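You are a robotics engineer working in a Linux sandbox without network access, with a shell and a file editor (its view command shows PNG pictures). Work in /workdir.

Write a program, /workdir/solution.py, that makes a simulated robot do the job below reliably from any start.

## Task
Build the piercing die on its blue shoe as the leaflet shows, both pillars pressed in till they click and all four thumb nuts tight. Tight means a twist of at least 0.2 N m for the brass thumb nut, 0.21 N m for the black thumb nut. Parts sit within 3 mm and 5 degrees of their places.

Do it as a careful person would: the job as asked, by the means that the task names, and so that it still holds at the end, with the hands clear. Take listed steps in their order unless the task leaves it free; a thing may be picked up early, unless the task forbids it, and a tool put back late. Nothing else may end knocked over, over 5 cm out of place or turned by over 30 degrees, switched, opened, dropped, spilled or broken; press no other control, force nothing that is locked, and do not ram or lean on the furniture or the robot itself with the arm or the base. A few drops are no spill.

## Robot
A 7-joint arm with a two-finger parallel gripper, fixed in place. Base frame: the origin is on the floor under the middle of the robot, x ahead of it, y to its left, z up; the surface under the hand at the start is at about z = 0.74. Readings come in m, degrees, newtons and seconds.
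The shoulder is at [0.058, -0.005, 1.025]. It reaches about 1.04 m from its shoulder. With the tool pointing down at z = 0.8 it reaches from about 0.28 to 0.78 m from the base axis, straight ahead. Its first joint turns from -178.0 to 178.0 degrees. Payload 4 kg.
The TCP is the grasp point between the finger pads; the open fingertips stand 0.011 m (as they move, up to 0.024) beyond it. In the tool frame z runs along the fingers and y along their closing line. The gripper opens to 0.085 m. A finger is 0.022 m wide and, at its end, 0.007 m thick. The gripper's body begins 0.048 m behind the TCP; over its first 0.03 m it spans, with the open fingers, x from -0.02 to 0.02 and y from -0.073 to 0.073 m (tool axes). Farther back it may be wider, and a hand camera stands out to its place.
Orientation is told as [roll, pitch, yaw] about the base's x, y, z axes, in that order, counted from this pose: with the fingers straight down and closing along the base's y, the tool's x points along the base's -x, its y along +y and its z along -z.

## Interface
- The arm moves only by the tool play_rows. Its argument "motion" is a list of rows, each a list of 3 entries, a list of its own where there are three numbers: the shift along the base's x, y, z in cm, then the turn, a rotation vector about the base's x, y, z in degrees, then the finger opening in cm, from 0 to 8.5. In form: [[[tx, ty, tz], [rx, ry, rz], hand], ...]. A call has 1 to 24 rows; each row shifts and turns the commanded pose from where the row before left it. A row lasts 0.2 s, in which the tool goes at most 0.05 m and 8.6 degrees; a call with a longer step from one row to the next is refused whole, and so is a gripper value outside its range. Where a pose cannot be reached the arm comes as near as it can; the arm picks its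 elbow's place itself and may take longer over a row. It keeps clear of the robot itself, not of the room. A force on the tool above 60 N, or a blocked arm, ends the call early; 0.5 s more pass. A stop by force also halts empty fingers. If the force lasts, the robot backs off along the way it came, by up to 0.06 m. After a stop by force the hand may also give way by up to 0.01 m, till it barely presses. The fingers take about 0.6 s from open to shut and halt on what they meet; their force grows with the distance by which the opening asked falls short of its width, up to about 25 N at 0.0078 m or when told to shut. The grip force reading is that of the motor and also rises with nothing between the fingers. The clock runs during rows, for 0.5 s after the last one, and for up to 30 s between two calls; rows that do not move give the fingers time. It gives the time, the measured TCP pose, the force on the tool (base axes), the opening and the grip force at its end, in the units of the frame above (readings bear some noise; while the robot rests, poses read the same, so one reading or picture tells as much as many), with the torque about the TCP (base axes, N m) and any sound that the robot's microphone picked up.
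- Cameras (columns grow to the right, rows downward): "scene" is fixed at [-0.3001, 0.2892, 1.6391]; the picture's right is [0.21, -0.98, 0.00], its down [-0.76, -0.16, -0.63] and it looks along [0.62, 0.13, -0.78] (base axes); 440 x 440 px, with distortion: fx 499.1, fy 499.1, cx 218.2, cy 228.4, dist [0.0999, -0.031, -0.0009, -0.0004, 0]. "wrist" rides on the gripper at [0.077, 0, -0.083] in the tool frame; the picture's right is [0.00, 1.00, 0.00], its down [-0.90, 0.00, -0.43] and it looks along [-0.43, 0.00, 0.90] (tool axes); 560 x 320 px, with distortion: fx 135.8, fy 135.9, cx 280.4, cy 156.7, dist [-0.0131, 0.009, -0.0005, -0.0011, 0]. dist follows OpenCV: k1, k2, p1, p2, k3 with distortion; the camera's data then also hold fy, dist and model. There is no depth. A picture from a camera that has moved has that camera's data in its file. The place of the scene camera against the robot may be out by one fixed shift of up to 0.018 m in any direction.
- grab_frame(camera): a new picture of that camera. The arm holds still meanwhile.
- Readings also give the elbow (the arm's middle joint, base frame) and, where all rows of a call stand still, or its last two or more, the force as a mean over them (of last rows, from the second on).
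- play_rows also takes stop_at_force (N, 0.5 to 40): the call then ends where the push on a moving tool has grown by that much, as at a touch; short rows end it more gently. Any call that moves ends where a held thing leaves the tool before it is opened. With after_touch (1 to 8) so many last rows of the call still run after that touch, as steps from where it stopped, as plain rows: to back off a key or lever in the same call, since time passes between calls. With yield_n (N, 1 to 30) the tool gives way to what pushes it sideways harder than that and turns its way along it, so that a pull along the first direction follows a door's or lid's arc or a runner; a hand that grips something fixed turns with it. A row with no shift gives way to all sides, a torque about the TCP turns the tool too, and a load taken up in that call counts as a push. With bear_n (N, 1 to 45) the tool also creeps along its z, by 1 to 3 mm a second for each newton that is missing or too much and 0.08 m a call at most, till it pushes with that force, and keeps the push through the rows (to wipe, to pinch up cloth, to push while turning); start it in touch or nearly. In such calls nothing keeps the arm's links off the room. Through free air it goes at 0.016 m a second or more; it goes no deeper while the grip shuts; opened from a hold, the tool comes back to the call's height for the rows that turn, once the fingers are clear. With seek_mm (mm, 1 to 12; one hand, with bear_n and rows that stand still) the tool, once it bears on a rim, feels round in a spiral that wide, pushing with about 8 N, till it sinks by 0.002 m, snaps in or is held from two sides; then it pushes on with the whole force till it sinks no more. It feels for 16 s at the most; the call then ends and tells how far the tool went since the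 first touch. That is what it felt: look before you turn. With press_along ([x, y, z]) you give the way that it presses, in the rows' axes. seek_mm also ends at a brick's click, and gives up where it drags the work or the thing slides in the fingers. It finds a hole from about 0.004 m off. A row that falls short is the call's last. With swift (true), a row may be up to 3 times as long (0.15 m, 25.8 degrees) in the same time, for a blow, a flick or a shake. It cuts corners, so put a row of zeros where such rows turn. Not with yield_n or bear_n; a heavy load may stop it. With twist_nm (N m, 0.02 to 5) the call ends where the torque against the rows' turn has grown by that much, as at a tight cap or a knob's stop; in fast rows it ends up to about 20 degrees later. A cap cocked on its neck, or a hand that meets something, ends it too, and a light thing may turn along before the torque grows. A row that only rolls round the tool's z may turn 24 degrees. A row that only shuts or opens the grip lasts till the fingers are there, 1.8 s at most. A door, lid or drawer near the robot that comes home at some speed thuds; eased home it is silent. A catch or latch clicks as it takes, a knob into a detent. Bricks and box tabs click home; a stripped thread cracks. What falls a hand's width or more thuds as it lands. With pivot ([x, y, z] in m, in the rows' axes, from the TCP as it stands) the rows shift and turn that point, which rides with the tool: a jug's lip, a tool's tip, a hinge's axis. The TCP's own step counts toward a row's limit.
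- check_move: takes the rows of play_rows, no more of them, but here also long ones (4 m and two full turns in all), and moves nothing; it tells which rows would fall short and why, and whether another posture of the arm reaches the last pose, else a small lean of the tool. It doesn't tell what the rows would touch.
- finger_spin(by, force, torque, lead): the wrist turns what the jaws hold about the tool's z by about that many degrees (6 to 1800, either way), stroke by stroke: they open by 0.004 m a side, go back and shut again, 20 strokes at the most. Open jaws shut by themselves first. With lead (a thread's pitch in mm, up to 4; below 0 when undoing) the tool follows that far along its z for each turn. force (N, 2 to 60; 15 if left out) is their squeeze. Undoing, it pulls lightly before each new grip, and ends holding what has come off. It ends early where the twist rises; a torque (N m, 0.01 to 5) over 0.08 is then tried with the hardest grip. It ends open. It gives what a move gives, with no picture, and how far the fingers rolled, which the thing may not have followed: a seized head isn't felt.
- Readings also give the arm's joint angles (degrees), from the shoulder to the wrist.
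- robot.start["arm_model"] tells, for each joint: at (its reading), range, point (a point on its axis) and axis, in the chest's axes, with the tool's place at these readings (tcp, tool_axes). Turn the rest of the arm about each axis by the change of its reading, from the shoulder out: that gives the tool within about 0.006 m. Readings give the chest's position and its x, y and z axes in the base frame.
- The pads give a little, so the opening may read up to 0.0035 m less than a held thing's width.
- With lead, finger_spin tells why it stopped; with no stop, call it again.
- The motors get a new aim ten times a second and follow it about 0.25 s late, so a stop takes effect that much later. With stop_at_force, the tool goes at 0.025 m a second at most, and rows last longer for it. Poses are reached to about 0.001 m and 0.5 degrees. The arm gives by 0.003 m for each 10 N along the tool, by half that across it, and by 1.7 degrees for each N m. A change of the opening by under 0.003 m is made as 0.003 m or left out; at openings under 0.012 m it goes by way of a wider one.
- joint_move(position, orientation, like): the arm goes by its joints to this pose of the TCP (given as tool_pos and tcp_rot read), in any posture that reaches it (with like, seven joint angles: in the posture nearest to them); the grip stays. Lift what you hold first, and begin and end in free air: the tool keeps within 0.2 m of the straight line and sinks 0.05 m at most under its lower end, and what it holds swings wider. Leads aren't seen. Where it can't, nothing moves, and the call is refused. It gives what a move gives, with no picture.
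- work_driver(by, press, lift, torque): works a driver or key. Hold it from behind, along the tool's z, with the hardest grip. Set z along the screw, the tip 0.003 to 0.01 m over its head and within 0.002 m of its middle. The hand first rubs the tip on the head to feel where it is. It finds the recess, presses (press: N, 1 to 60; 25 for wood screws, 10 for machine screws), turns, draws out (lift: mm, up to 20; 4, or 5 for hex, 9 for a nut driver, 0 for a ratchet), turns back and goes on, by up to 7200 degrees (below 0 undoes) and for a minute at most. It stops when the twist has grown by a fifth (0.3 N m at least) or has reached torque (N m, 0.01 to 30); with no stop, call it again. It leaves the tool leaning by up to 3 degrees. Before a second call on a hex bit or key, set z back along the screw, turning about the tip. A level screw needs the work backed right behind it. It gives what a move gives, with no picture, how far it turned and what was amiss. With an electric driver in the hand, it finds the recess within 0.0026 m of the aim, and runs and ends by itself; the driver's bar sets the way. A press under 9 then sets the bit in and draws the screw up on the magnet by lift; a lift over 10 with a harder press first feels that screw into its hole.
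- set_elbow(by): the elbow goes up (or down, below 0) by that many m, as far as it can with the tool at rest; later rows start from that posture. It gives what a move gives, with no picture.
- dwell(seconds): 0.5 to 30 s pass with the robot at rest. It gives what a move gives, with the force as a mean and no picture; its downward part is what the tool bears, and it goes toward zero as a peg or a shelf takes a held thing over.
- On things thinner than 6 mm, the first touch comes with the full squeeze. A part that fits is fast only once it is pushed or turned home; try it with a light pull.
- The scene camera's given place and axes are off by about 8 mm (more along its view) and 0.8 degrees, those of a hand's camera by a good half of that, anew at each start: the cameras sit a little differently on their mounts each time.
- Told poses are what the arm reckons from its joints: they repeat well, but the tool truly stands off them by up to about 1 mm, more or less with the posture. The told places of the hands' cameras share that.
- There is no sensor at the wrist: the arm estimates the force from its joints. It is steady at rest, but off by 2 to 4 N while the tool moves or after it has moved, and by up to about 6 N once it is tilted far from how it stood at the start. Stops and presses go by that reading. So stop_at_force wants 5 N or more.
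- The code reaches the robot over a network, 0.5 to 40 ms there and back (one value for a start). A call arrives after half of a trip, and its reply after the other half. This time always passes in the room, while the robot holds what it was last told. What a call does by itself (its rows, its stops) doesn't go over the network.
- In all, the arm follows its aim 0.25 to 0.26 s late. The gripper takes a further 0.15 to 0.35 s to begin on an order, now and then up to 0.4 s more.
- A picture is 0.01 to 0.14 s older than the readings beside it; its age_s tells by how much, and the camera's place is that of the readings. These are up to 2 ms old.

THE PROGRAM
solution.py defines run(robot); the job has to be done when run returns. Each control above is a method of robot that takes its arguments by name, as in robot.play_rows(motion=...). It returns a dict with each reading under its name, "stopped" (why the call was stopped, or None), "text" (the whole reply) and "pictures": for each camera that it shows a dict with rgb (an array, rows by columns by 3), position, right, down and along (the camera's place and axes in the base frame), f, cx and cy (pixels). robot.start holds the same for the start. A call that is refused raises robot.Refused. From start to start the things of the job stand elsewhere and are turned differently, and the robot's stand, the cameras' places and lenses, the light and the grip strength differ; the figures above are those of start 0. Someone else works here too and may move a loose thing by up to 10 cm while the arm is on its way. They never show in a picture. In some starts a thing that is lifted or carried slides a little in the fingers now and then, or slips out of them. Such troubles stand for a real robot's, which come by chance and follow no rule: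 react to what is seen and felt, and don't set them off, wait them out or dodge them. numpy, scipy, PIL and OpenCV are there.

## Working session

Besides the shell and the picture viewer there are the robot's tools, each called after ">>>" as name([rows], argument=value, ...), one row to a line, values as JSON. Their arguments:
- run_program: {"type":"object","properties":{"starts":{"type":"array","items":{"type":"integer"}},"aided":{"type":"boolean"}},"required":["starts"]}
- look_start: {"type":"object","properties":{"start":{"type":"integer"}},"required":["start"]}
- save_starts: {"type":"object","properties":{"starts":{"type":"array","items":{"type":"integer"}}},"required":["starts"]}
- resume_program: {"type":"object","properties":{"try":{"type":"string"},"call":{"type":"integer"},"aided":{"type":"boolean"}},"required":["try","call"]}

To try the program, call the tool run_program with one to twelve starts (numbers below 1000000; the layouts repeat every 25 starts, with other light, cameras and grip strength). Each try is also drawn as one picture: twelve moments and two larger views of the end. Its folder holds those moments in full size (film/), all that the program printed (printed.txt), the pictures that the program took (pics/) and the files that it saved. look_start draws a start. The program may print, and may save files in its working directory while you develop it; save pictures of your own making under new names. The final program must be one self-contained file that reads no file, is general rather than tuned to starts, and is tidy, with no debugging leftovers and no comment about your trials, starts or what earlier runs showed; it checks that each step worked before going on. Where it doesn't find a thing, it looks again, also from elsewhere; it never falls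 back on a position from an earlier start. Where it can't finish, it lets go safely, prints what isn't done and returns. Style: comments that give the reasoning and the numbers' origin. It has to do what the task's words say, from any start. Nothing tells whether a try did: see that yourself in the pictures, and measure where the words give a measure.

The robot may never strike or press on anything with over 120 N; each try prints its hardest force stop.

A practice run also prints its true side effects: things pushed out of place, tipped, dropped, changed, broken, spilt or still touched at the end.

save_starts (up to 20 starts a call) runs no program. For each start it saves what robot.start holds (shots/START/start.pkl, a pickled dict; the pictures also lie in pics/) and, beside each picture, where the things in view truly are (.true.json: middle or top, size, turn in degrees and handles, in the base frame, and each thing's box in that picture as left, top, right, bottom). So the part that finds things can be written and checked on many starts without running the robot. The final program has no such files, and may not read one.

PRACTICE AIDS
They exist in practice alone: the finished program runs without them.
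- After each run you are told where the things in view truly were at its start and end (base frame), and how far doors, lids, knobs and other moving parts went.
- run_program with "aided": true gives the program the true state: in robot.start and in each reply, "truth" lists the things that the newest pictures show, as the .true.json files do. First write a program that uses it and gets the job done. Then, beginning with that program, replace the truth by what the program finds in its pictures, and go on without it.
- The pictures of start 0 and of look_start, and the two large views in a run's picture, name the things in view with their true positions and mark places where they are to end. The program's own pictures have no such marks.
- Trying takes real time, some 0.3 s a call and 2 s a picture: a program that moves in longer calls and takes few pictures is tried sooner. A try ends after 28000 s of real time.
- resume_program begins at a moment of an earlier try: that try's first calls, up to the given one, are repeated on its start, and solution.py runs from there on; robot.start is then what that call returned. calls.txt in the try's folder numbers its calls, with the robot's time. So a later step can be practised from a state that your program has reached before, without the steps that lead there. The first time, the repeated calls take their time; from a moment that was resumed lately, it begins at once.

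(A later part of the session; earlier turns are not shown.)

```bash
cd /workdir; ls dev/src; wc -l dev/src/*; cat dev/src/j_job.py
```

```text
a_head.py
b_arm.py
c_view.py
d_shapes.py
e_fit.py
f_find.py
g_world.py
h_plan.py
i_scout.py
j_job.py
   113 dev/src/a_head.py
   205 dev/src/b_arm.py
   204 dev/src/c_view.py
   221 dev/src/d_shapes.py
   166 dev/src/e_fit.py
   380 dev/src/f_find.py
   116 dev/src/g_world.py
   282 dev/src/h_plan.py
   194 dev/src/i_scout.py
   451 dev/src/j_job.py
  2332 total
# ---------------------------------------------------------------------------------------------
# Building
# ---------------------------------------------------------------------------------------------

HOSTS = {BUTTON: BLOCK, PUNCH: HOLDER, SHANK: HOLDER, BLACK_NUT: HOLDER}  # the others sit on the shoe
THREAD_PITCH = 1.25 * MM  # M8
TRIES = 10
GAUGE_BIAS = 0.55 * MM  # a held part seems that much farther to the camera's side than it is
CAPTURE = 0.8 * MM  # how far off the chamfers catch a round part


class Builder(Scout):
    def __init__(self, robot):
        super().__init__(robot)
        self.origin = None  # where the fingers took the load
        self.shunned = []  # grasps that have failed on the present part
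        self.at_seat = False  # whether the present part may have been left at its seat

    def build(self):
        self.sort_out(self.learn_the_workplace())
        for part, places, height, entry in STEPS:
            for place in places:
                self.install(Seat(part, place, height, entry))

    def install(self, seat):
        """Gets one part into its seat. After any mishap it looks at the seat and the board anew."""
        world, part, reason = self.world, seat.part, "it could not be taken in a way that fits"
        self.shunned, self.at_seat, self.arm.clicked, stale = [], False, False, False
        for _ in range(TRIES):
            try:
                if not (self.at_seat and self.recover_at(seat)):
                    if stale or part in self.missing():
                        stale = False
                        self.look_for(part)
                    if not self.fetch_and_fit(seat):
                        continue
                world.built.append(Thing(part, world.shoe.pose @ seat.local))
                world.map_ground()
                return
            except Lost:
                raise
            except (Trouble, self.robot.Refused) as trouble:
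                if DEBUG: print('TROUBLE', trouble)
                reason, stale = trouble, True
                self.let_go()
        raise Trouble(f"{part.name}: {reason}")

    def fetch_and_fit(self, seat):
        """Fits the handiest of the loose parts and returns True, or else moves one to where it
        can be taken better and returns False."""
        world = self.world
        things = [thing for thing in world.loose if thing.shape is seat.part]
        # One that has ended up on the shoe is in the others' way.
        things = [thing for thing in things if inside(*world.shoe.pose.inv()(thing.middle)[:2], *SHOE.size[:2])] or things
        plans = [(plan, thing) for thing in things
                 for plan in [plan_carry(thing, world, at_seat(seat, world), seat.entry + 0.015, self.shunned)] if plan]
        if not plans:
            self.move_aside(things)
            return False
        (pick, put), thing = min(plans, key=lambda entry: sum(stop.cost for stop in entry[0]))
        if DEBUG: print('plan', seat.part.name, round(pick.cost, 1), round(put.cost, 1), 'lean', round(angle_between(pick.tool.axis, -UP)), round(angle_between(put.tool.axis, -UP)), 'wrist', round(wrist_angle(pick.tool)), round(wrist_angle(put.tool)))
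        self.take(thing, pick)
        self.lift()
        self.at_seat = True
        self.go(put.tool.raised(seat.entry + 0.012 - self.early(seat, put)))
        if seat.part in TIGHT:
            self.screw_on(seat)
        else:
            self.insert(seat, put)
        if abs(self.settle(seat, self.find_at(seat, [self.look()])[0])) > 2 * MM:
            raise Trouble("it is not home")
        return True

    def early(self, seat, put):
        """How far over its seat the plan lets go of the part."""
        return (put.tool @ put.hold.inv()).p[2] - self.world.shoe.pose(seat.local.p)[2]

    def move_aside(self, things):
        """Sets one of the things down on a free spot or, failing that, draws it into the open."""
        def plan_aside(thing, world):
            return plan_carry(thing, world, set_aside(thing, world), 0.04, self.shunned)
        for plan, move in ((plan_aside, self.set_down), (plan_rake, self.rake)):
            for thing in things:
                steps = plan(thing, self.world)
                if steps:
                    return self.study(move(thing, *steps))
        raise Trouble("the fingers have no room to take it")

    def set_down(self, thing, pick, put):
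        if DEBUG: print('aside', thing.shape.name, round(pick.cost, 1), round(put.cost, 1), 'lean', round(angle_between(pick.tool.axis, -UP)), round(angle_between(put.tool.axis, -UP)), 'wrist', round(wrist_angle(pick.tool)), round(wrist_angle(put.tool)), 'tilt', round((put.tool @ put.hold.inv()).tilt))
        self.take(thing, pick)
        self.lift()
        self.go(put.tool.raised(0.03))
        self.arm.feel(put.tool.p[2] + 6 * MM, 8, 5 * MM)
        self.arm.feel(put.tool.p[2] - 0.5 * MM)
        moved = Thing(thing.shape, self.arm.pose @ self.load.pose)
        if not thing.shape.round and moved.pose.tilt > 20:
            # One finger is under the plate, and is drawn out lengthwise to let it down.
            self.arm.grip(put.opening)
            self.arm.move(self.arm.aim @ Pose(-0.03 * UP), 3 * MM)
            foot = min(moved.pose(thing.shape.corners), key=lambda corner: corner[2])
            moved.pose = Pose(foot, swing(moved.pose.axis, UP)) @ Pose(-foot) @ moved.pose
        self.release(put.opening)
        return moved

    def rake(self, thing, tool, stroke, moved):
        """The pads grip better than the wood does: about 5 N on top draw a round part along, 20 N a plate."""
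        arm = self.arm
        if DEBUG: print('rake', thing.shape.name, (self.world.shoe.pose.inv()(thing.middle) * 1000).round(), (stroke @ self.world.shoe.pose.R * 1000).round())
        self.go(tool.raised(0.02), 0.0)
        self.world.loose.remove(thing)
        self.left = thing
        if not arm.feel(tool.p[2] - 6 * MM, step=MM):
            raise Trouble("it is no longer where it was")
        pressed = tool.at_height(arm.pose.p[2] - (3 if thing.shape.round else 12) * MM)
        arm.play(line(pressed, pressed.shifted(stroke), 2 * MM), stop_at_force=35)
        if DEBUG: print('raked', ((arm.pose.p - tool.p - stroke) * 1000).round(1), np.round(arm.reply['wrist_force']))
        arm.move(arm.aim.raised(0.03), 5 * MM)
        return moved

    def take(self, thing, pick):
        """Looks at the thing once more from just over it, as it may have been moved, and grips it."""
        arm, world, part = self.arm, self.world, thing.shape
        self.go(pick.tool.raised(HOVER), pick.opening)
        pose = seen_again(thing, world, self.look())
        world.loose.remove(thing)
        self.left = thing
        if pose is None:
            raise Trouble("it is no longer where it was")
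        tool = pose @ thing.pose.inv() @ pick.tool
        if DEBUG: print('take', ((pose.p - thing.pose.p) * 1000).round(1), 'joints', np.round(arm.joints))
        arm.move(tool.at_height(arm.aim.p[2]))
        self.shunned.append(tool)
        arm.feel(tool.p[2], 8, 4 * MM)
        if arm.pose.p[2] > tool.p[2] + 2.5 * MM:
            raise Trouble("the fingers met something on the way down")
        arm.grip(0.0)
        if DEBUG: print('grip', arm.width, ((arm.pose.p - tool.p) * 1000).round(1))
        # The pads give, so the opening reads up to 3.5 mm less than the part's width.
        if not -4 * MM < arm.width - span(part, pick.hold) < 2 * MM:
            raise Trouble("the fingers did not close on it squarely")
        # Shutting centres and squares the part; along the pads it stays where it lay.
        off = arm.pose.inv() @ tool
        pitch = np.degrees(Rotation.from_matrix(off.R).as_rotvec()[1])
        self.load = Thing(part, Pose(off.p * [1, 0, 1], turn([0, 1, 0], pitch)) @ pick.hold.inv())
        self.origin = arm.aim
        tipped = thing.pose.tilt > 1
        self.gauge(self.look(), slack_of((1, 0.3, 0.5 if tipped else 0), (0, 2 if tipped else 0.3, 0)))

    def gauge(self, view, slack, carried=False):
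        """Corrects the load's place in the fingers from a view. One view tells little about how far
        away the load is, so that is only changed for a plate that has clearly slid down on its way.
        A pillar that was taken lying may have swung by its weight."""
        tool, part = self.arm.pose, self.load.shape
        pads = tool @ Pose(UP * (fingertip(part.width) - part.depth / 2))
        held = Thing(part, tool @ self.load.pose.shifted((GAUGE_BIAS, 0, 0)))
        if carried and (part is PILLAR or not part.round):
            pitches, sinks = (range(-24, 25), range(-1, 2)) if part.round else ((-4, 0, 4), range(2, 14))
            tries = [Thing(part, pads @ Pose(R=turn([0, 1, 0], pitch)) @ pads.inv() @ held.pose) for pitch in pitches]
            slides = np.array([along * tool.R[:, 0] - sink * UP for along in (-1, 0, 1) for sink in sinks]) * MM
            slid, score = search(tries, [view], slides)
            before = search([held], [view], box_corners(np.arange(-1, 2), [0], np.arange(-1, 3)) @ tool.R.T * MM)[1]
            if DEBUG: print('slide', round(score, 2), round(before, 2), ((slid.middle - held.middle) @ tool.R * 1000).round(1), round(slid.pose.angle_to(held.pose)), 'SLID' * bool(score > before + 0.08))
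            if score > before + 0.08:
                held, slack = slid, np.maximum(slack, slack_of((0.5, 0, 1), (0, 1, 0)))
        pose, _ = refine(held, [view], slack, self.world.near(pads.p), (2, 1.5), pads)
        pose = (tool.inv() @ pose).shifted((-GAUGE_BIAS, 0, 0))
        if DEBUG: print('gauge', ((pose(part.middle) - self.load.middle) * 1000).round(1), round(pose.angle_to(self.load.pose), 1))
        self.load.pose = pose

    def lift(self):
        """Straight up, which also draws a part out of its hole. The heaviest part weighs 8 N."""
        if self.arm.feel(self.arm.aim.p[2] + 0.04, 20, 5 * MM):
            raise Trouble("it does not come up" if self.holding() else "it slipped out of the fingers")

    def holding(self):
        load, arm = self.load, self.arm
        return load is not None and arm.opening == 0 and arm.width > span(load.shape, load.pose.inv()) - 4 * MM

    def release(self, opening, rise=0.04):
        self.arm.grip(opening)
        self.unload()
        self.arm.play(line(self.arm.aim, self.arm.aim.raised(0.012), 6 * MM))
        self.arm.move(drawn_in(self.arm.aim.raised(rise - 0.012)))

    def let_go(self):
        """Puts a held part back where it came from, unless it is stuck, and takes the hand away."""
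        arm = self.arm
        arm.grip(arm.opening)
        if self.holding() and not arm.feel(arm.aim.p[2] + 0.03, 20, 5 * MM):
            with contextlib.suppress(Trouble, self.robot.Refused):
                self.go(self.origin.raised(0.04))
            if arm.feel(self.origin.p[2]) and self.holding() and not self.load.shape.stands:
                arm.seek(3, 8)
        arm.grip(max(arm.width + 7 * MM, arm.opening))
        self.unload()
        self.rest()

    def seat_in(self, seat, views, load=()):
        """The seat's pose as the views have it, from the edges of what it lies on."""
        world = self.world
        host = next((thing for thing in world.built if thing.shape is HOSTS.get(seat.part)), world.shoe)
        seen, _ = refine(host, views, slack_of((1.5, 1.5, 0.5), (0, 0, 0.5)), [world.shoe, *world.built, *load])
        if DEBUG: print('aim', (((seen @ host.pose.inv() @ world.shoe.pose @ seat.local).p - world.shoe.pose(seat.local.p)) @ world.shoe.pose.R * 1000).round(1), round(wrap(seen.yaw - host.pose.yaw), 2), [round(t.pose.tilt, 1) for t in load])
        return seen @ host.pose.inv() @ world.shoe.pose @ seat.local

    def aim_at(self, seat):
        """The tool pose that puts the load on its seat. One view shows both, so the errors of the
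        camera and of the arm's posture cancel."""
        part, view = seat.part, self.look()
        if not self.holding():
            raise Trouble("it slipped out of the fingers")
        self.gauge(view, slack_of((0.5, 0.3, 0), (0, 0.7, 0)), carried=True)
        held = Thing(part, self.arm.pose @ self.load.pose)
        target = self.seat_in(seat, [view], [held])
        if part.round:
            target.R = swing(held.pose.axis, UP) @ held.pose.R
        elif abs(wrap(target.yaw - held.pose.yaw)) > 90:
            target = target @ level((0, 0, 0), 180)
        return target @ self.load.pose.inv()

    def enter(self, seat, tool):
        """Starts a plate on its studs, feeling round for them; tool is the pose that would seat it.
        True if it has gone on."""
        arm, mouth = self.arm, tool.p[2] + seat.entry
        arm.feel(mouth - 4.5 * MM)
        if DEBUG: print('peck', round((arm.pose.p[2] - mouth) * 1000, 1))
        if self.hangs_low(tool, mouth):
            return False
        for reach in (2, 4):
            if arm.pose.p[2] > mouth - 3 * MM:
                arm.seek(reach, 11)
                if DEBUG: print('seek', round((arm.pose.p[2] - tool.p[2]) * 1000, 1), ((arm.pose.p - tool.p) * 1000).round(1)[:2], arm.stopped)
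        return arm.pose.p[2] < mouth - 3 * MM

    def peck(self, seat, tool):
        """The same for a round part. Feeling round would swing it between the pads, so it is set
        down lightly again and again, each time where its hole is likeliest still to be. Shutting
        has centred it across the pads, so it is mostly off along them."""
        arm, mouth = self.arm, tool.p[2] + seat.entry
        grid = Grid(level(tool.p, tool_yaw(tool)), (9 * MM, 3 * MM), 0.2 * MM)
        places, odds = grid.points(0), (1 + np.sum((grid.local / [1.5 * MM, 0.8 * MM]) ** 2, -1)) ** -1.5
        arm.feel(mouth + (9 * MM if seat.part is PUNCH else 2 * MM))  # a punch that has slid must not be bumped
        for _ in range(40):
            arm.dab(mouth - 3 * MM)
            if DEBUG: print('peck', ((arm.pose.p - tool.p) @ grid.frame.R * 1000).round(1)[:2], round((arm.pose.p[2] - mouth) * 1000, 1), *arm.__dict__.pop('dabs', []))
            if self.hangs_low(tool, mouth):
                return False
            if arm.pose.p[2] < mouth - 1.8 * MM:
                arm.feel(mouth - 5.5 * MM)
                if arm.pose.p[2] < mouth - 3.5 * MM:
                    return True
            odds[np.linalg.norm((places - arm.pose.p)[..., :2], axis=-1) < CAPTURE] *= 0.05
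            best = ndimage.gaussian_filter(odds, 0.6 * CAPTURE / grid.cell).argmax()
            up = arm.aim.at_height(arm.pose.p[2] + 2.5 * MM)
            over = Pose(places.reshape(-1, 3)[best], tool.R).at_height(up.p[2])
            arm.follow([up, up, over, over.raised(-MM)])
        raise Trouble("it does not find its hole")

    def hangs_low(self, tool, mouth):
        """Whether the load has touched early. It then hangs that much lower than was thought."""
        if not self.holding():
            raise Trouble("it slipped out of the fingers")
        above = self.arm.pose.p[2] - mouth
        if above > 2.5 * MM:
            self.load.pose = self.load.pose.shifted(-above * tool.R[2])
        return above > 2.5 * MM

    def insert(self, seat, put):
        """Lowers the load into its seat. A round part that is well in is let go wherever it stops,
        as it may have slid in the fingers, and goes home more easily by itself."""
        arm, part, early = self.arm, seat.part, self.early(seat, put)
        for _ in range(4):
            tool = self.aim_at(seat)
            # A part that is let go early stops there; the others go down till they bear.
            end, near = tool.p[2] + (early if early > MM else -3 * MM), tool.p[2] + early + 3.5 * MM
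            arm.clicked = False
            arm.move(tool.at_height(arm.aim.p[2]))
            if (self.peck if part.round else self.enter)(seat, tool):
                arm.feel(end, 7, 3 * MM)
                if DEBUG: print('down', round((arm.pose.p[2] - tool.p[2]) * 1000, 1), ((arm.pose.p - tool.p) * 1000).round(1)[:2], np.round(arm.reply['wrist_force']))
                if arm.pose.p[2] > near and part is not PILLAR:
                    arm.seek(2, 11)
                    arm.feel(end, 10)
                    if DEBUG: print('seek', round((arm.pose.p[2] - tool.p[2]) * 1000, 1), ((arm.pose.p - tool.p) * 1000).round(1)[:2], arm.stopped)
                if part.round or arm.pose.p[2] <= near:
                    break
            if arm.feel(max(arm.pose.p[2] + 8 * MM, tool.p[2] + seat.entry + 0.012), 20, 5 * MM):
                raise Trouble("it has jammed")
        else:
            raise Trouble("it does not go in")
        if part is PILLAR and not arm.clicked:
            arm.press(28)  # such a fit takes up to 24 N
            if DEBUG: print('press', round((arm.pose.p[2] - tool.p[2]) * 1000, 1), arm.clicked, np.round(arm.reply['wrist_force']))
        self.release(put.opening)

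    def find_at(self, seat, views):
        """The part as it is at its seat, where it may stand high or, if a plate, cocked on its
        studs, and the score."""
        world, part = self.world, seat.part
        known = world.shoe.pose @ seat.local
        home = self.seat_in(seat, views, [Thing(part, known)])
        # Each step of the pitch moves a plate's ends by 2 mm.
        pitches = [0] if part.round else np.arange(-4, 5) * np.degrees(2 * MM / part.high[0])
        # The search starts 1 mm up, so that the block does not hide a flush button's rim.
        tries = [Thing(part, home @ Pose(UP * MM, turn([0, 1, 0], pitch))) for pitch in pitches]
        shifts = box_corners(*[np.arange(-1, 2) * 0.5 * MM] * 2, np.arange(-2, seat.entry / MM + 2) * MM)
        found, score = search(tries, views, shifts, world.built + [world.shoe])
        if DEBUG: print('seated', round(score, 2), ((found.pose.p - home.p) * 1000).round(1), round(found.pose.tilt, 1))
        return Thing(part, known @ home.inv() @ found.pose), score

    def recover_at(self, seat):
        """After a mishap: True if the part is at its seat and could be got home. If it is there
        but will not go home, it counts as loose again."""
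        world, part = self.world, seat.part
        with world.minding(Thing(part, world.shoe.pose @ seat.local.raised(min(seat.entry, 0.02)))):
            tools = views_round(Thing(part, world.shoe.pose @ seat.local), world)
            views = [view for tool in tools for view in self.look_from([tool])]
        if not views:
            return False
        self.follow_shoe(views)
        home = world.shoe.pose @ seat.local
        found, score = self.find_at(seat, views)
        if part in TIGHT:
            # A nut can also land on its stud askew or hub up.
            askew, rival = identify([part], Thing(part, home.raised(seat.entry / 2)), world, views)
            if DEBUG: print('askew', round(rival, 2), round(askew.pose.tilt), ((askew.middle - home.p) * 1000).round())
            if rival > max(score + 0.03, least_score(askew)) and (askew.pose.tilt > 8 or not overlap(askew, found)):
                world.loose = [thing for thing in world.loose if not overlap(thing, askew)] + [askew]
                return False
        # Steel shows so faintly that it is felt for in any case.
        if part.stands and score < 0.3 or part is BUTTON and top_shows(found, views) < 0.4:
            return False
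        world.loose = [thing for thing in world.loose if not overlap(thing, found)]
        if part in TIGHT and score > 0.45:
            left = max(found.pose.p[2] - home.p[2], 0)
            tool = tool_pose(home.p + UP * (left + part.foot + fingertip(part.width)), heading(home.p - SHOULDER) + 180)
            self.go(tool.raised(0.04), part.width + 0.012)
            self.arm.feel(tool.p[2])
            self.run_down(part, home.p, left)
            found, _ = self.find_at(seat, [self.look()])
        height = self.settle(seat, found)
        if height > 2 * MM:
            found.pose = found.pose.raised(height - self.heights(seat, found).max())
            if part is BUTTON and height > seat.entry - 4 * MM:
                self.study(found)  # it lies on the block, any way up
            else:
                world.loose.append(found)
        return abs(height) <= 2 * MM and (part not in TIGHT or score > 0.45)

    def heights(self, seat, found):
        """How far each of the part's touch points is over its place, as found."""
        spots = touch_points(seat.part)
        return (found.pose(spots) - (self.world.shoe.pose @ seat.local)(spots))[:, 2]

    def settle(self, seat, found):
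        """Feels with the fingertips how high the part stands over its seat (far below 0 if it is
        not there), and presses it home if it has gone in at all. A cocked plate comes free when
        its high end is pressed. Returns the height that is left."""
        arm, part, home = self.arm, seat.part, self.world.shoe.pose @ seat.local
        highs = np.maximum(self.heights(seat, found), 0)
        if part is SPRING:
            return max(highs[0] - 2 * MM, 0)  # by eye, which is good to 2 mm; the pillar is in the fingers' way
        for force in (25, 40):
            for i in np.argsort(-highs):
                top, above = home(touch_points(part)[i]), max(highs[i], 0) if part.stands else seat.entry
                with self.world.minding(Thing(part, home.raised(above))):
                    highs[i] = self.touch(top, range(0, 360, 15), above) - top[2]
                if DEBUG: print('touched', round(highs[i] * 1000, 1))
                if (-2 * MM if part is PILLAR and not arm.clicked else 1.2 * MM) < highs[i] < seat.entry - 4 * MM:
                    if part is PUNCH:
                        arm.seek(2, 8)  # rocks its tip off the rim of the stripper's hole
                    else:
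                        arm.press(force)
                    highs[i] = arm.pose.p[2] - fingertip(0) - top[2]
                    if DEBUG: print('pressed', round(highs[i] * 1000, 1), arm.clicked)
            if highs.max() < 1.5 * MM and (part is not PILLAR or arm.clicked):
                break
        return highs.max()

    def screw_on(self, seat):
        """Starts the nut on its stud, and runs it down."""
        arm = self.arm
        for wobble in np.array([0.6, 1.3, 2.0]) * MM:
            tool = self.aim_at(seat)
            axis = tool(self.load.pose.p)
            arm.move(tool.raised(seat.entry + 5 * MM), 0.01)
            arm.feel(tool.p[2] + 2 * MM, 5, MM)
            if DEBUG: print('nut down', round((arm.pose.p[2] - tool.p[2]) * 1000, 1), ((arm.pose.p - tool.p) * 1000).round(1)[:2], np.round(arm.reply['wrist_force']), self.load.pose.p.round(4))
            # The first stroke is about the nut's own axis, which circles a little to find the stud's tip.
            stroke = wrist_angle(arm.aim) + WRIST_RANGE
            circling = [(stroke * t, wobble * np.sin(np.pi * t) * bearing(1080 * t)) for t in np.arange(1, 37) / 36]
            arm.play([level(axis + aside - UP * THREAD_PITCH * angle / 360, -angle) @ Pose(-axis) @ arm.aim
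                      for angle, aside in circling])
            arm.feel(tool.p[2] + 2 * MM, 5, MM)
            if DEBUG: print('first stroke', round((arm.pose.p[2] - tool.p[2]) * 1000, 1), np.round(arm.reply['wrist_force']))
            # A nut that is on does not let itself be pushed aside. (A pull would lift the holder.)
            start, before = arm.aim, arm.pose.p
            arm.play(line(start, start @ Pose((0, 4 * MM, 0)), 2 * MM))
            caught = np.linalg.norm(arm.pose.p - before) < 1.8 * MM
            if DEBUG: print('nudge', ((arm.pose.p - before) * 1000).round(1), caught, np.round(arm.reply['wrist_force']))
            if not self.holding():
                raise Trouble("it slipped out of the fingers")
            if caught and start.p[2] - tool.p[2] < seat.entry + 2 * MM:
                arm.move(start)
                self.unload()
                return self.run_down(seat.part, axis, start.p[2] - tool.p[2])
            if arm.feel(tool.p[2] + seat.entry + 0.012, 15):
                break
            arm.roll(-stroke)
        raise Trouble("its thread does not catch")

    def run_down(self, part, axis, left):
        """Turns the nut, which has about `left` to go, down its stud in strokes till it is tight.
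        The twist reading wanders by 0.1 N m, so it asks for more than the task does, and only
        believes it when three strokes in a row, each from a new grip, are stopped by it."""
        arm, opening, stops = self.arm, part.width + 6 * MM, 0
        while left > -5 * MM:
            arm.grip(opening)
            if wrist_angle(arm.aim) < -80:
                arm.roll(wrist_angle(arm.aim) - WRIST_RANGE)
            # The tool is on the stud's axis, with the fingertips at the foot of the nut's rim.
            centre = axis + UP * (part.foot + fingertip(part.width) + max(left, 0))
            arm.play([Pose(centre, swing(arm.aim.axis, -UP) @ arm.aim.R)] * 2)
            arm.grip(0.0)
            if arm.width < part.width - 5 * MM:
                raise Trouble("it is not on its stud")
            before = wrist_angle(arm.aim)
            free = arm.roll(before + WRIST_RANGE, 8 if stops else 13, THREAD_PITCH, twist_nm=TIGHT[part] + 0.07)
            turned = before - wrist_angle(arm.aim)
            left -= THREAD_PITCH * max(turned, 20) / 360
            stops = 0 if free else stops + 1 if turned < 45 else 1
            if DEBUG: print('stroke', round(left * 1000, 1), round(before), round(turned), stops, arm.reply['torque'][2], np.round(arm.reply['wrist_force']), np.round(arm.joints), arm.width, arm.reply['grip_force'])
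            if stops == 3:
                # A last pinch takes it to where the pads slip, at about 0.4 N m.
                arm.roll(15, 5)
                if DEBUG: print('pinch', arm.reply['torque'][2])
                return self.release(opening)
        raise Trouble("it does not get tight")


def run(robot):
    builder = Builder(robot)
    try:
        builder.build()
        print("The die is built.")
    except (Trouble, robot.Refused) as trouble:
        built = builder.world.built if builder.world else []
        parts = [part.name for part, places, _, _ in STEPS for _ in places][len(built):]
        print(f"Stopped: {trouble}. Not fitted: {', '.join(parts)}.")
    builder.let_go()
```

```bash
cd /workdir; cat runs/043_start124/pics/$(ls runs/043_start124/pics | grep wrist.json | sed -n 30p); echo; ls runs/043_start124/pics | grep -c scene.png; for s in 120 121 122 123 124 125 126 127 128 129; do echo $s $(ls runs/043_start$s/pics | grep -c scene.png) $(ls runs/043_start$s/pics | grep -c wrist.png) $(awk '{print $4}' runs/043_start$s/calls.txt | sort | uniq -c | tr '\n' ' '); done
```

```text
{"position": [0.1115, 0.6669, 0.8587], "right": [0.6658, 0.7461, 0.0019], "down": [0.6729, -0.6016, 0.4305], "along": [0.3223, -0.2852, -0.9027], "f": 135.8, "cx": 280.4, "cy": 156.7, "fy": 135.9, "dist": [-0.0131, 0.009, -0.0005, -0.0011, 0], "model": "radial", "age_s": 0.032}
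2
120 2 126 126 grab_frame 4 joint_move 744 play_rows
121 2 120 120 grab_frame 3 joint_move 720 play_rows
122 2 93 93 grab_frame 2 joint_move 663 play_rows
123 2 155 155 grab_frame 6 joint_move 762 play_rows
124 2 161 161 grab_frame 4 joint_move 797 play_rows
125 2 113 113 grab_frame 3 joint_move 701 play_rows
126 2 96 96 grab_frame 2 joint_move 656 play_rows
127 2 163 163 grab_frame 6 joint_move 794 play_rows
128 2 93 93 grab_frame 2 joint_move 690 play_rows
129 2 132 132 grab_frame 4 joint_move 726 play_rows
```

>>> run_program(starts=[130,131,132,133,134])

```text
start 130: the program ran to its end; ended at 1772 s after 923 calls; force stops 0; side effects: none; picture: runs/044_start130/film.png
truly, at the start (base frame, m): die spring middle [0.571, -0.398, 0.779], turned -76.0 degrees; die spring middle [0.367, -0.294, 0.779], turned -71.0 degrees; die block middle [0.408, 0.087, 0.76], turned -2.0 degrees; stripper plate middle [0.369, 0.2, 0.758], turned -91.0 degrees; punch holder middle [0.348, -0.14, 0.775], turned 87.0 degrees; shank plate middle [0.35, -0.405, 0.779], turned -90.0 degrees; stop pin middle [0.595, 0.07, 0.785], turned -90.0 degrees; die button middle [0.464, -0.372, 0.76], turned -126.0 degrees; piercing punch middle [0.525, 0.21, 0.785], turned -90.0 degrees; die button middle [0.586, -0.446, 0.76], turned 126.0 degrees; piercing punch middle [0.525, 0.15, 0.785], turned -90.0 degrees; die button middle [0.667, -0.372, 0.748], turned 87.0 degrees; piercing punch middle [0.525, 0.09, 0.785], turned -90.0 degrees; guide pillar middle [0.595, 0.205, 0.825], turned -90.0 degrees; guide pillar middle [0.595, 0.135, 0.825], turned -90.0 degrees; brass thumb nut middle [0.629, -0.31, 0.759], turned -112.0 degrees
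truly, at the end (base frame, m): die spring middle [0.516, -0.23, 0.807], turned -76.0 degrees; die spring middle [0.515, -0.029, 0.807], turned -26.0 degrees; die block middle [0.515, -0.131, 0.782], turned -90.0 degrees; stripper plate middle [0.515, -0.13, 0.796], turned 90.0 degrees; punch holder middle [0.515, -0.13, 0.857], turned 90.0 degrees; shank plate middle [0.515, -0.13, 0.88], turned -90.0 degrees; guide pillar middle [0.515, -0.23, 0.818], turned -134.0 degrees; guide pillar middle [0.515, -0.03, 0.818], turned -105.0 degrees; black thumb nut middle [0.515, -0.08, 0.879], turned 154.0 degrees; black thumb nut middle [0.515, -0.18, 0.879], turned 117.0 degrees; die parts board middle [0.465, -0.13, 0.761], turned -90.0 degrees; die shoe middle [0.515, -0.13, 0.781], turned -90.0 degrees
The die is built.

start 131: the program ran to its end; ended at 1603 s after 835 calls; force stops 0; side effects: none; picture: runs/044_start131/film.png
truly, at the start (base frame, m): die spring middle [0.464, -0.49, 0.779], turned -124.0 degrees; die spring middle [0.689, -0.408, 0.755], turned 89.0 degrees; die block middle [0.463, 0.085, 0.76], turned 80.0 degrees; stripper plate middle [0.521, 0.268, 0.758], turned -165.0 degrees; punch holder middle [0.355, -0.083, 0.775], turned -76.0 degrees; shank plate middle [0.291, -0.403, 0.779], turned -85.0 degrees; stop pin middle [0.595, 0.07, 0.785], turned -90.0 degrees; die button middle [0.518, -0.381, 0.76], turned -143.0 degrees; piercing punch middle [0.525, 0.21, 0.785], turned -90.0 degrees; die button middle [0.613, -0.193, 0.76], turned -41.0 degrees; piercing punch middle [0.525, 0.15, 0.785], turned -90.0 degrees; die button middle [0.365, -0.447, 0.76], turned 37.0 degrees; piercing punch middle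 [0.525, 0.09, 0.785], turned -90.0 degrees; guide pillar middle [0.595, 0.205, 0.825], turned -90.0 degrees; guide pillar middle [0.595, 0.135, 0.825], turned -90.0 degrees; brass thumb nut middle [0.301, -0.236, 0.759], turned 9.0 degrees
truly, at the end (base frame, m): die spring middle [0.515, -0.029, 0.807], turned -78.0 degrees; die spring middle [0.516, -0.229, 0.807], turned 47.0 degrees; die block middle [0.515, -0.129, 0.782], turned 90.0 degrees; stripper plate middle [0.515, -0.13, 0.796], turned 90.0 degrees; punch holder middle [0.515, -0.129, 0.857], turned -90.0 degrees; shank plate middle [0.515, -0.129, 0.88], turned -90.0 degrees; guide pillar middle [0.515, -0.229, 0.818], turned -134.0 degrees; guide pillar middle [0.515, -0.029, 0.818], turned -105.0 degrees; black thumb nut middle [0.515, -0.079, 0.879], turned 26.0 degrees; black thumb nut middle [0.515, -0.179, 0.879], turned 154.0 degrees; die parts board middle [0.465, -0.129, 0.761], turned -90.0 degrees; die shoe middle [0.515, -0.129, 0.781], turned -90.0 degrees
The die is built.

start 132: the program ran to its end; ended at 1937 s after 981 calls; force stops 0; side effects: none; picture: runs/044_start132/film.png
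truly, at the start (base frame, m): die spring middle [0.768, 0.288, 0.779], turned 156.0 degrees; die spring middle [0.585, 0.418, 0.779], turned -97.0 degrees; die block middle [0.059, 0.601, 0.76], turned 74.0 degrees; stripper plate middle [0.117, 0.444, 0.758], turned -63.0 degrees; punch holder middle [0.308, 0.336, 0.775], turned -45.0 degrees; shank plate middle [0.523, 0.099, 0.779], turned 138.0 degrees; stop pin middle [0.336, 0.647, 0.785], turned -45.0 degrees; die button middle [0.272, 0.464, 0.76], turned -19.0 degrees; piercing punch middle [0.187, 0.696, 0.785], turned -45.0 degrees; die button middle [0.438, 0.315, 0.76], turned 167.0 degrees; piercing punch middle [0.23, 0.654, 0.785], turned -45.0 degrees; die button middle [0.524, 0.265, 0.76], turned 32.0 degrees; piercing punch middle [0.272, 0.612, 0.785], turned -45.0 degrees; guide pillar middle [0.24, 0.742, 0.825], turned -45.0 degrees; guide pillar middle [0.29, 0.693, 0.825], turned -45.0 degrees; brass thumb nut middle [0.45, 0.204, 0.759], turned 156.0 degrees
truly, at the end (base frame, m): die spring middle [0.492, 0.379, 0.807], turned 172.0 degrees; die spring middle [0.351, 0.521, 0.807], turned -83.0 degrees; die block middle [0.421, 0.449, 0.782], turned 135.0 degrees; stripper plate middle [0.421, 0.449, 0.796], turned -45.0 degrees; punch holder middle [0.422, 0.449, 0.857], turned -45.0 degrees; shank plate middle [0.422, 0.448, 0.88], turned 134.0 degrees; guide pillar middle [0.492, 0.378, 0.818], turned -80.0 degrees; guide pillar middle [0.351, 0.52, 0.818], turned -61.0 degrees; brass thumb nut middle [0.386, 0.485, 0.81], turned -34.0 degrees; brass thumb nut middle [0.457, 0.414, 0.81], turned 139.0 degrees; black thumb nut middle [0.457, 0.413, 0.879], turned 113.0 degrees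; black thumb nut middle [0.387, 0.484, 0.879], turned -121.0 degrees; die parts board middle [0.386, 0.414, 0.761], turned -45.0 degrees; die shoe middle [0.421, 0.449, 0.781], turned -45.0 degrees
The die is built.

start 133: the program ran to its end; ended at 1608 s after 827 calls; force stops 0; side effects: none; picture: runs/044_start133/film.png
truly, at the start (base frame, m): die spring middle [0.559, -0.28, 0.779], turned 19.0 degrees; die spring middle [0.641, -0.232, 0.779], turned -3.0 degrees; die block middle [0.347, 0.25, 0.76], turned 175.0 degrees; stripper plate middle [0.44, 0.367, 0.758], turned 5.0 degrees; punch holder middle [0.332, 0.061, 0.775], turned 94.0 degrees; shank plate middle [0.384, -0.317, 0.779], turned 100.0 degrees; stop pin middle [0.595, 0.17, 0.785], turned -90.0 degrees; die button middle [0.664, -0.332, 0.748], turned 90.0 degrees; piercing punch middle [0.525, 0.31, 0.785], turned -90.0 degrees; die button middle [0.528, -0.224, 0.76], turned -175.0 degrees; piercing punch middle [0.525, 0.25, 0.785], turned -90.0 degrees; die button middle [0.413, -0.079, 0.76], turned -90.0 degrees; piercing punch middle [0.525, 0.19, 0.785], turned -90.0 degrees; guide pillar middle [0.595, 0.305, 0.825], turned -90.0 degrees; guide pillar middle [0.595, 0.235, 0.825], turned -90.0 degrees; brass thumb nut middle [0.459, 0.127, 0.759], turned 129.0 degrees
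truly, at the end (base frame, m): die spring middle [0.517, 0.071, 0.807], turned 64.0 degrees; die spring middle [0.516, -0.13, 0.807], turned -1.0 degrees; die block middle [0.516, -0.03, 0.782], turned 90.0 degrees; stripper plate middle [0.516, -0.03, 0.796], turned -90.0 degrees; punch holder middle [0.516, -0.029, 0.857], turned -90.0 degrees; shank plate middle [0.515, -0.029, 0.88], turned 90.0 degrees; guide pillar middle [0.516, 0.07, 0.818], turned -105.0 degrees; guide pillar middle [0.516, -0.13, 0.818], turned -135.0 degrees; brass thumb nut middle [0.516, 0.02, 0.81], turned -148.0 degrees; brass thumb nut middle [0.516, -0.08, 0.81], turned 7.0 degrees; black thumb nut middle [0.516, 0.021, 0.879], turned 156.0 degrees; black thumb nut middle [0.515, -0.079, 0.879], turned -160.0 degrees; die shoe middle [0.516, -0.03, 0.781], turned -90.0 degrees; die parts board middle [0.465, -0.03, 0.761], turned -90.0 degrees
The die is built.

start 134: the program ran to its end; ended at 2033 s after 1038 calls; force stops 0; side effects: none; picture: runs/044_start134/film.png
truly, at the start (base frame, m): die spring middle [0.565, -0.477, 0.779], turned -22.0 degrees; die spring middle [0.64, -0.141, 0.779], turned -76.0 degrees; die block middle [0.431, 0.072, 0.76], turned 17.0 degrees; stripper plate middle [0.324, 0.184, 0.758], turned -146.0 degrees; punch holder middle [0.355, -0.13, 0.775], turned -90.0 degrees; shank plate middle [0.397, -0.412, 0.779], turned -26.0 degrees; stop pin middle [0.595, 0.07, 0.785], turned -90.0 degrees; die button middle [0.495, -0.437, 0.76], turned 106.0 degrees; piercing punch middle [0.525, 0.21, 0.785], turned -90.0 degrees; die button middle [0.402, -0.331, 0.76], turned -165.0 degrees; piercing punch middle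 [0.525, 0.15, 0.785], turned -90.0 degrees; die button middle [0.398, -0.497, 0.76], turned -27.0 degrees; piercing punch middle [0.525, 0.09, 0.785], turned -90.0 degrees; guide pillar middle [0.595, 0.205, 0.825], turned -90.0 degrees; guide pillar middle [0.595, 0.135, 0.825], turned -90.0 degrees; brass thumb nut middle [0.497, -0.478, 0.759], turned 110.0 degrees
truly, at the end (base frame, m): die spring middle [0.515, -0.231, 0.807], turned -7.0 degrees; die spring middle [0.514, -0.03, 0.807], turned -71.0 degrees; die block middle [0.514, -0.13, 0.782], turned -89.0 degrees; stripper plate middle [0.514, -0.13, 0.796], turned 90.0 degrees; punch holder middle [0.514, -0.13, 0.857], turned -90.0 degrees; shank plate middle [0.515, -0.13, 0.88], turned -90.0 degrees; guide pillar middle [0.515, -0.23, 0.818], turned -134.0 degrees; guide pillar middle [0.514, -0.03, 0.818], turned -104.0 degrees; black thumb nut middle [0.514, -0.08, 0.879], turned 78.0 degrees; black thumb nut middle [0.514, -0.18, 0.879], turned -101.0 degrees; die parts board middle [0.465, -0.13, 0.761], turned -90.0 degrees; die shoe middle [0.514, -0.13, 0.781], turned -90.0 degrees
The die is built.
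```

```bash
cd /workdir; mkdir -p /tmp/sheets; cat > /tmp/sheet.py <<'EOF'
import sys, glob, json, os, numpy as np, cv2
def load(run):
    out=[]
    for f in sorted(glob.glob(f'/workdir/runs/{run}/pics/*_wrist.json'), key=lambda s:int(os.path.basename(s).split('_')[0])):
        d=json.load(open(f)); out.append((int(os.path.basename(f).split('_')[0]), d, f[:-5]+'.png'))
    return out
def tcp(d):
    r,dn,al=[np.array(d[k]) for k in('right','down','along')]
    x=-0.9*dn-0.43*al; z=-0.43*dn+0.9*al
    return np.array(d['position'])-0.077*x+0.083*z, z
if __name__=='__main__':
    run=sys.argv[1]; lo=int(sys.argv[2]) if len(sys.argv)>2 else 0; hi=int(sys.argv[3]) if len(sys.argv)>3 else 10**6
    pics=[(i,)+p for i,p in enumerate(load(run))][lo:hi]
    cols=int(sys.argv[4]) if len(sys.argv)>4 else 12
    w=1800//cols
    tiles=[]
    for i,n,d,f in pics:
        im=cv2.imread(f)[40:280,160:400]
        im=cv2.resize(im,(w,w),interpolation=cv2.INTER_AREA)
        cv2.putText(im,str(i),(2,14),0,0.5,(0,0,0),3); cv2.putText(im,str(i),(2,14),0,0.5,(0,255,255),1)
        tiles.append(im)
    while len(tiles)%cols: tiles.append(np.zeros_like(tiles[0]))
    cv2.imwrite(f'/tmp/sheets/{run}.png',np.vstack([np.hstack(tiles[k:k+cols]) for k in range(0,len(tiles),cols)]))
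EOF
for r in 043_start125 043_start126 043_start127 043_start128 043_start129 044_start130 044_start131 044_start132 044_start133 044_start134; do echo $r $(ls runs/$r/pics | grep -c wrist.png); python3 /tmp/sheet.py $r 10; done
```

```text
043_start125 113
043_start126 96
043_start127 163
043_start128 93
043_start129 132
044_start130 139
044_start131 104
044_start132 157
044_start133 112
044_start134 172
```

View /tmp/sheets/044_start134.png

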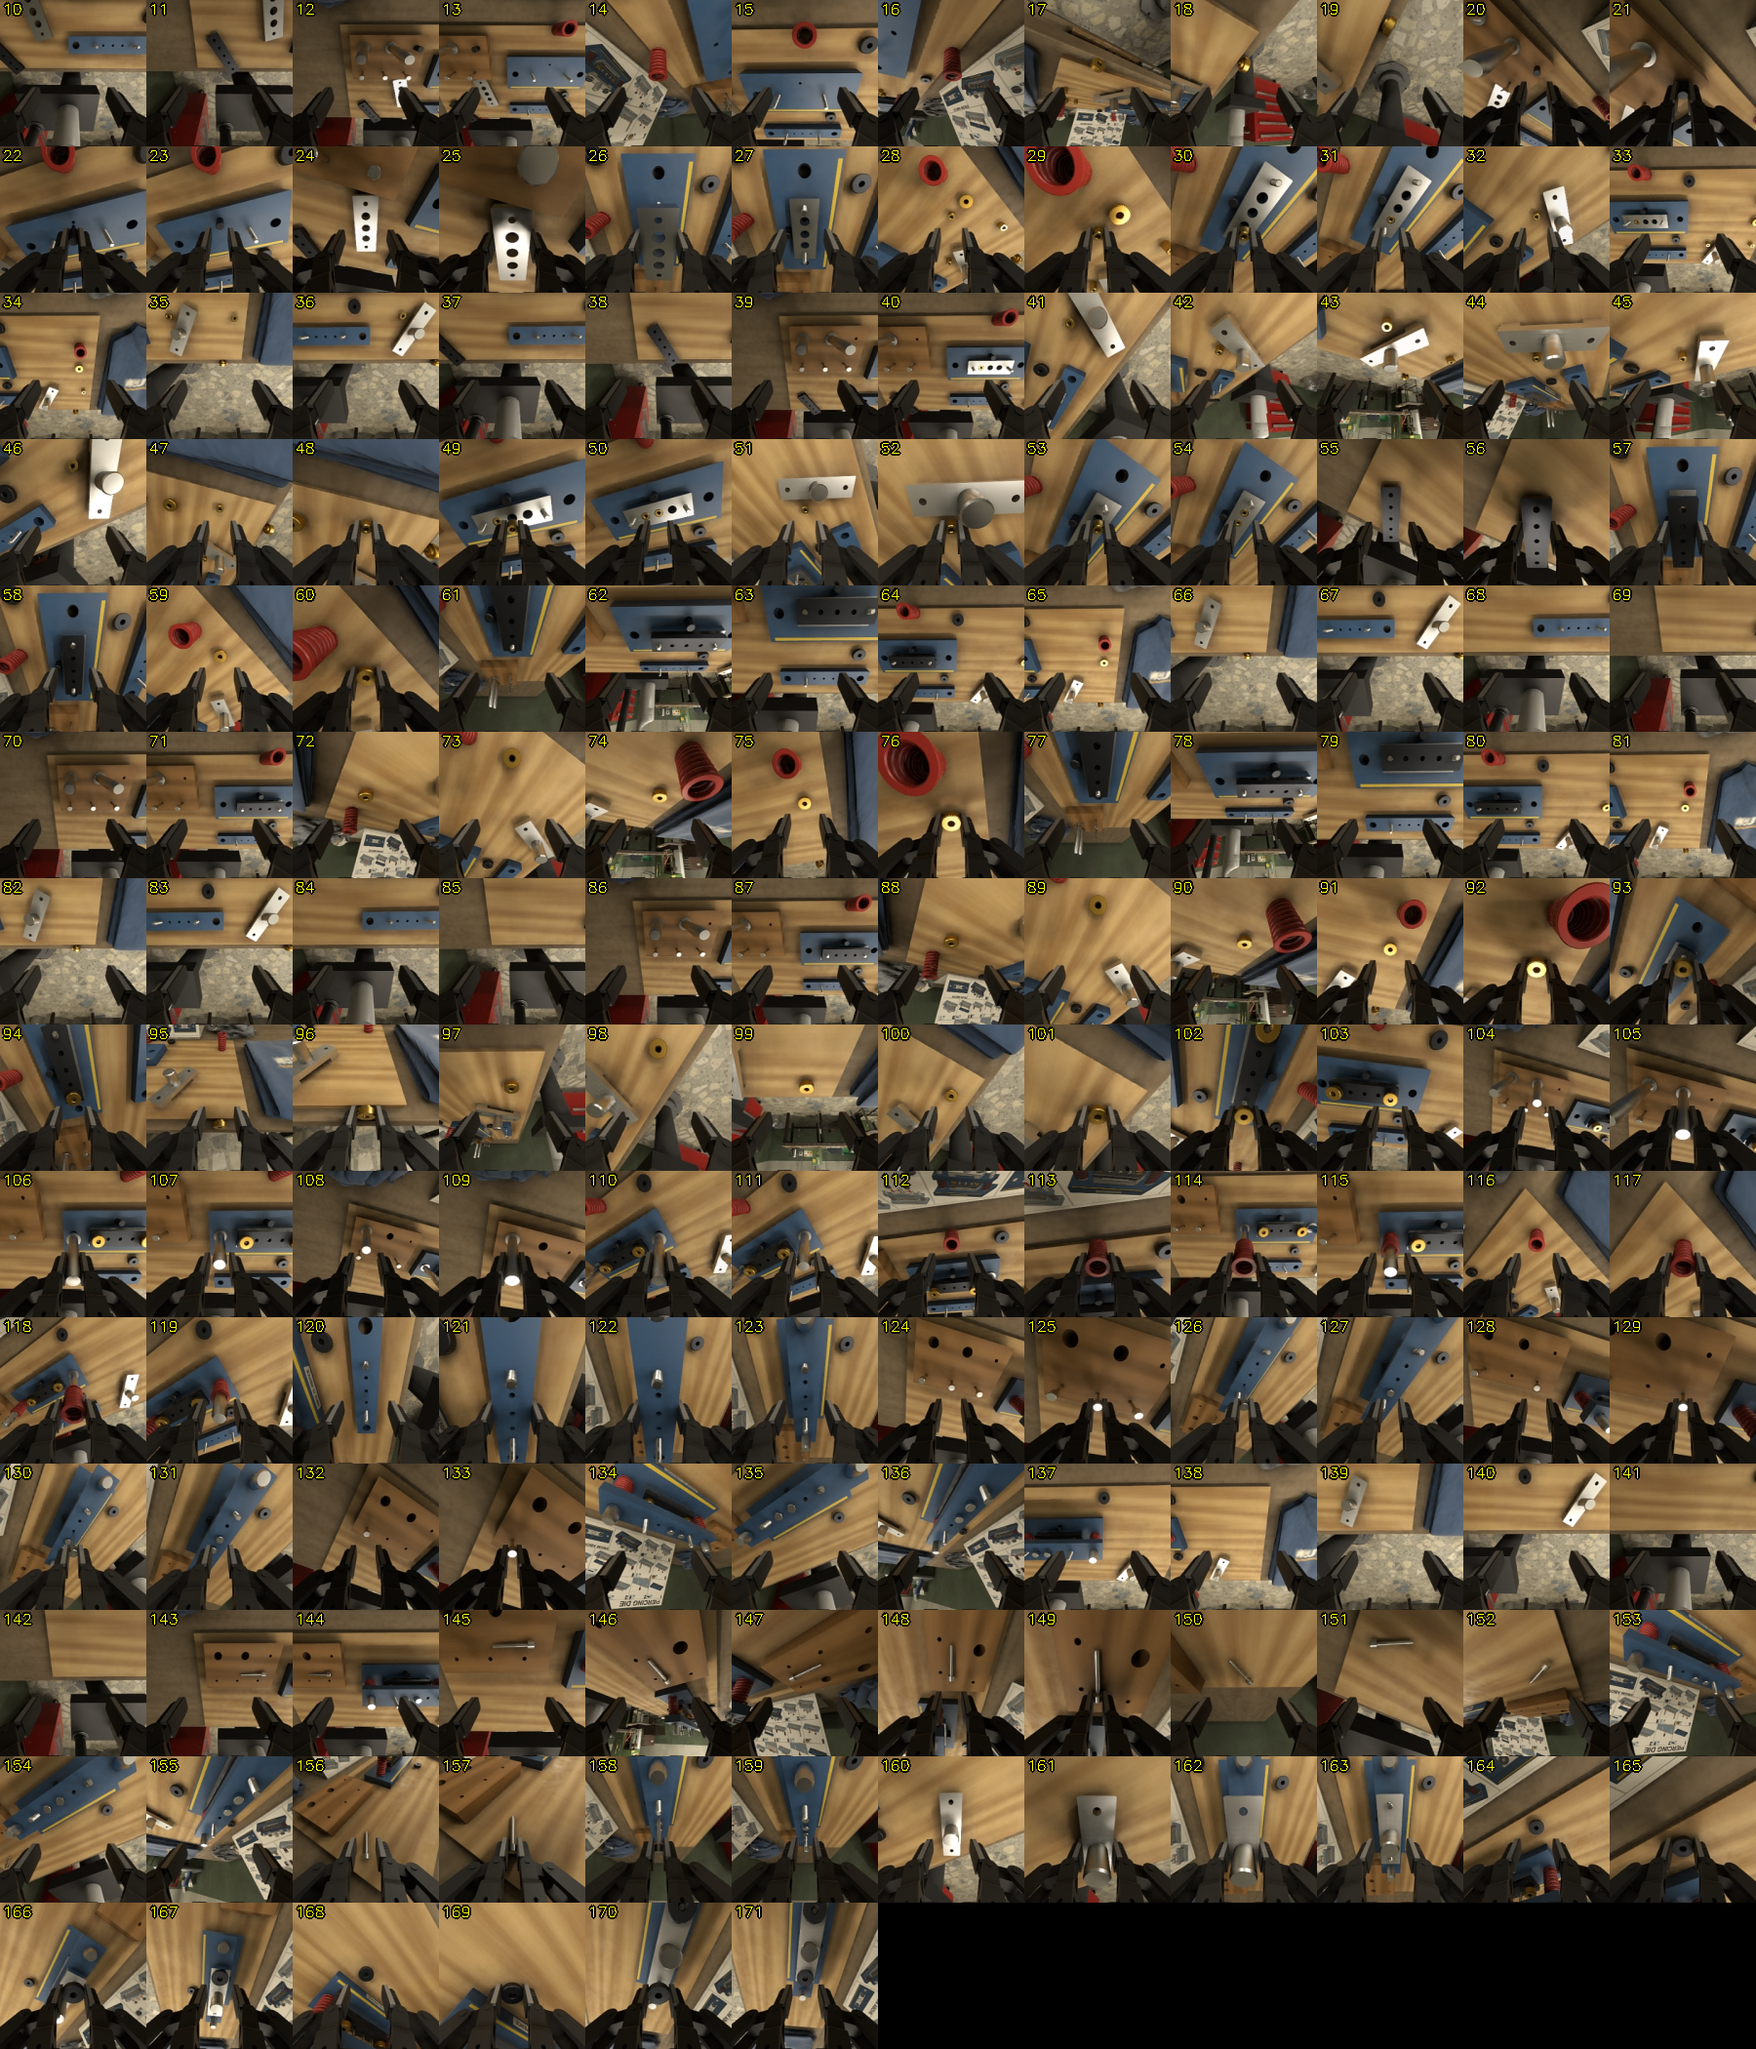

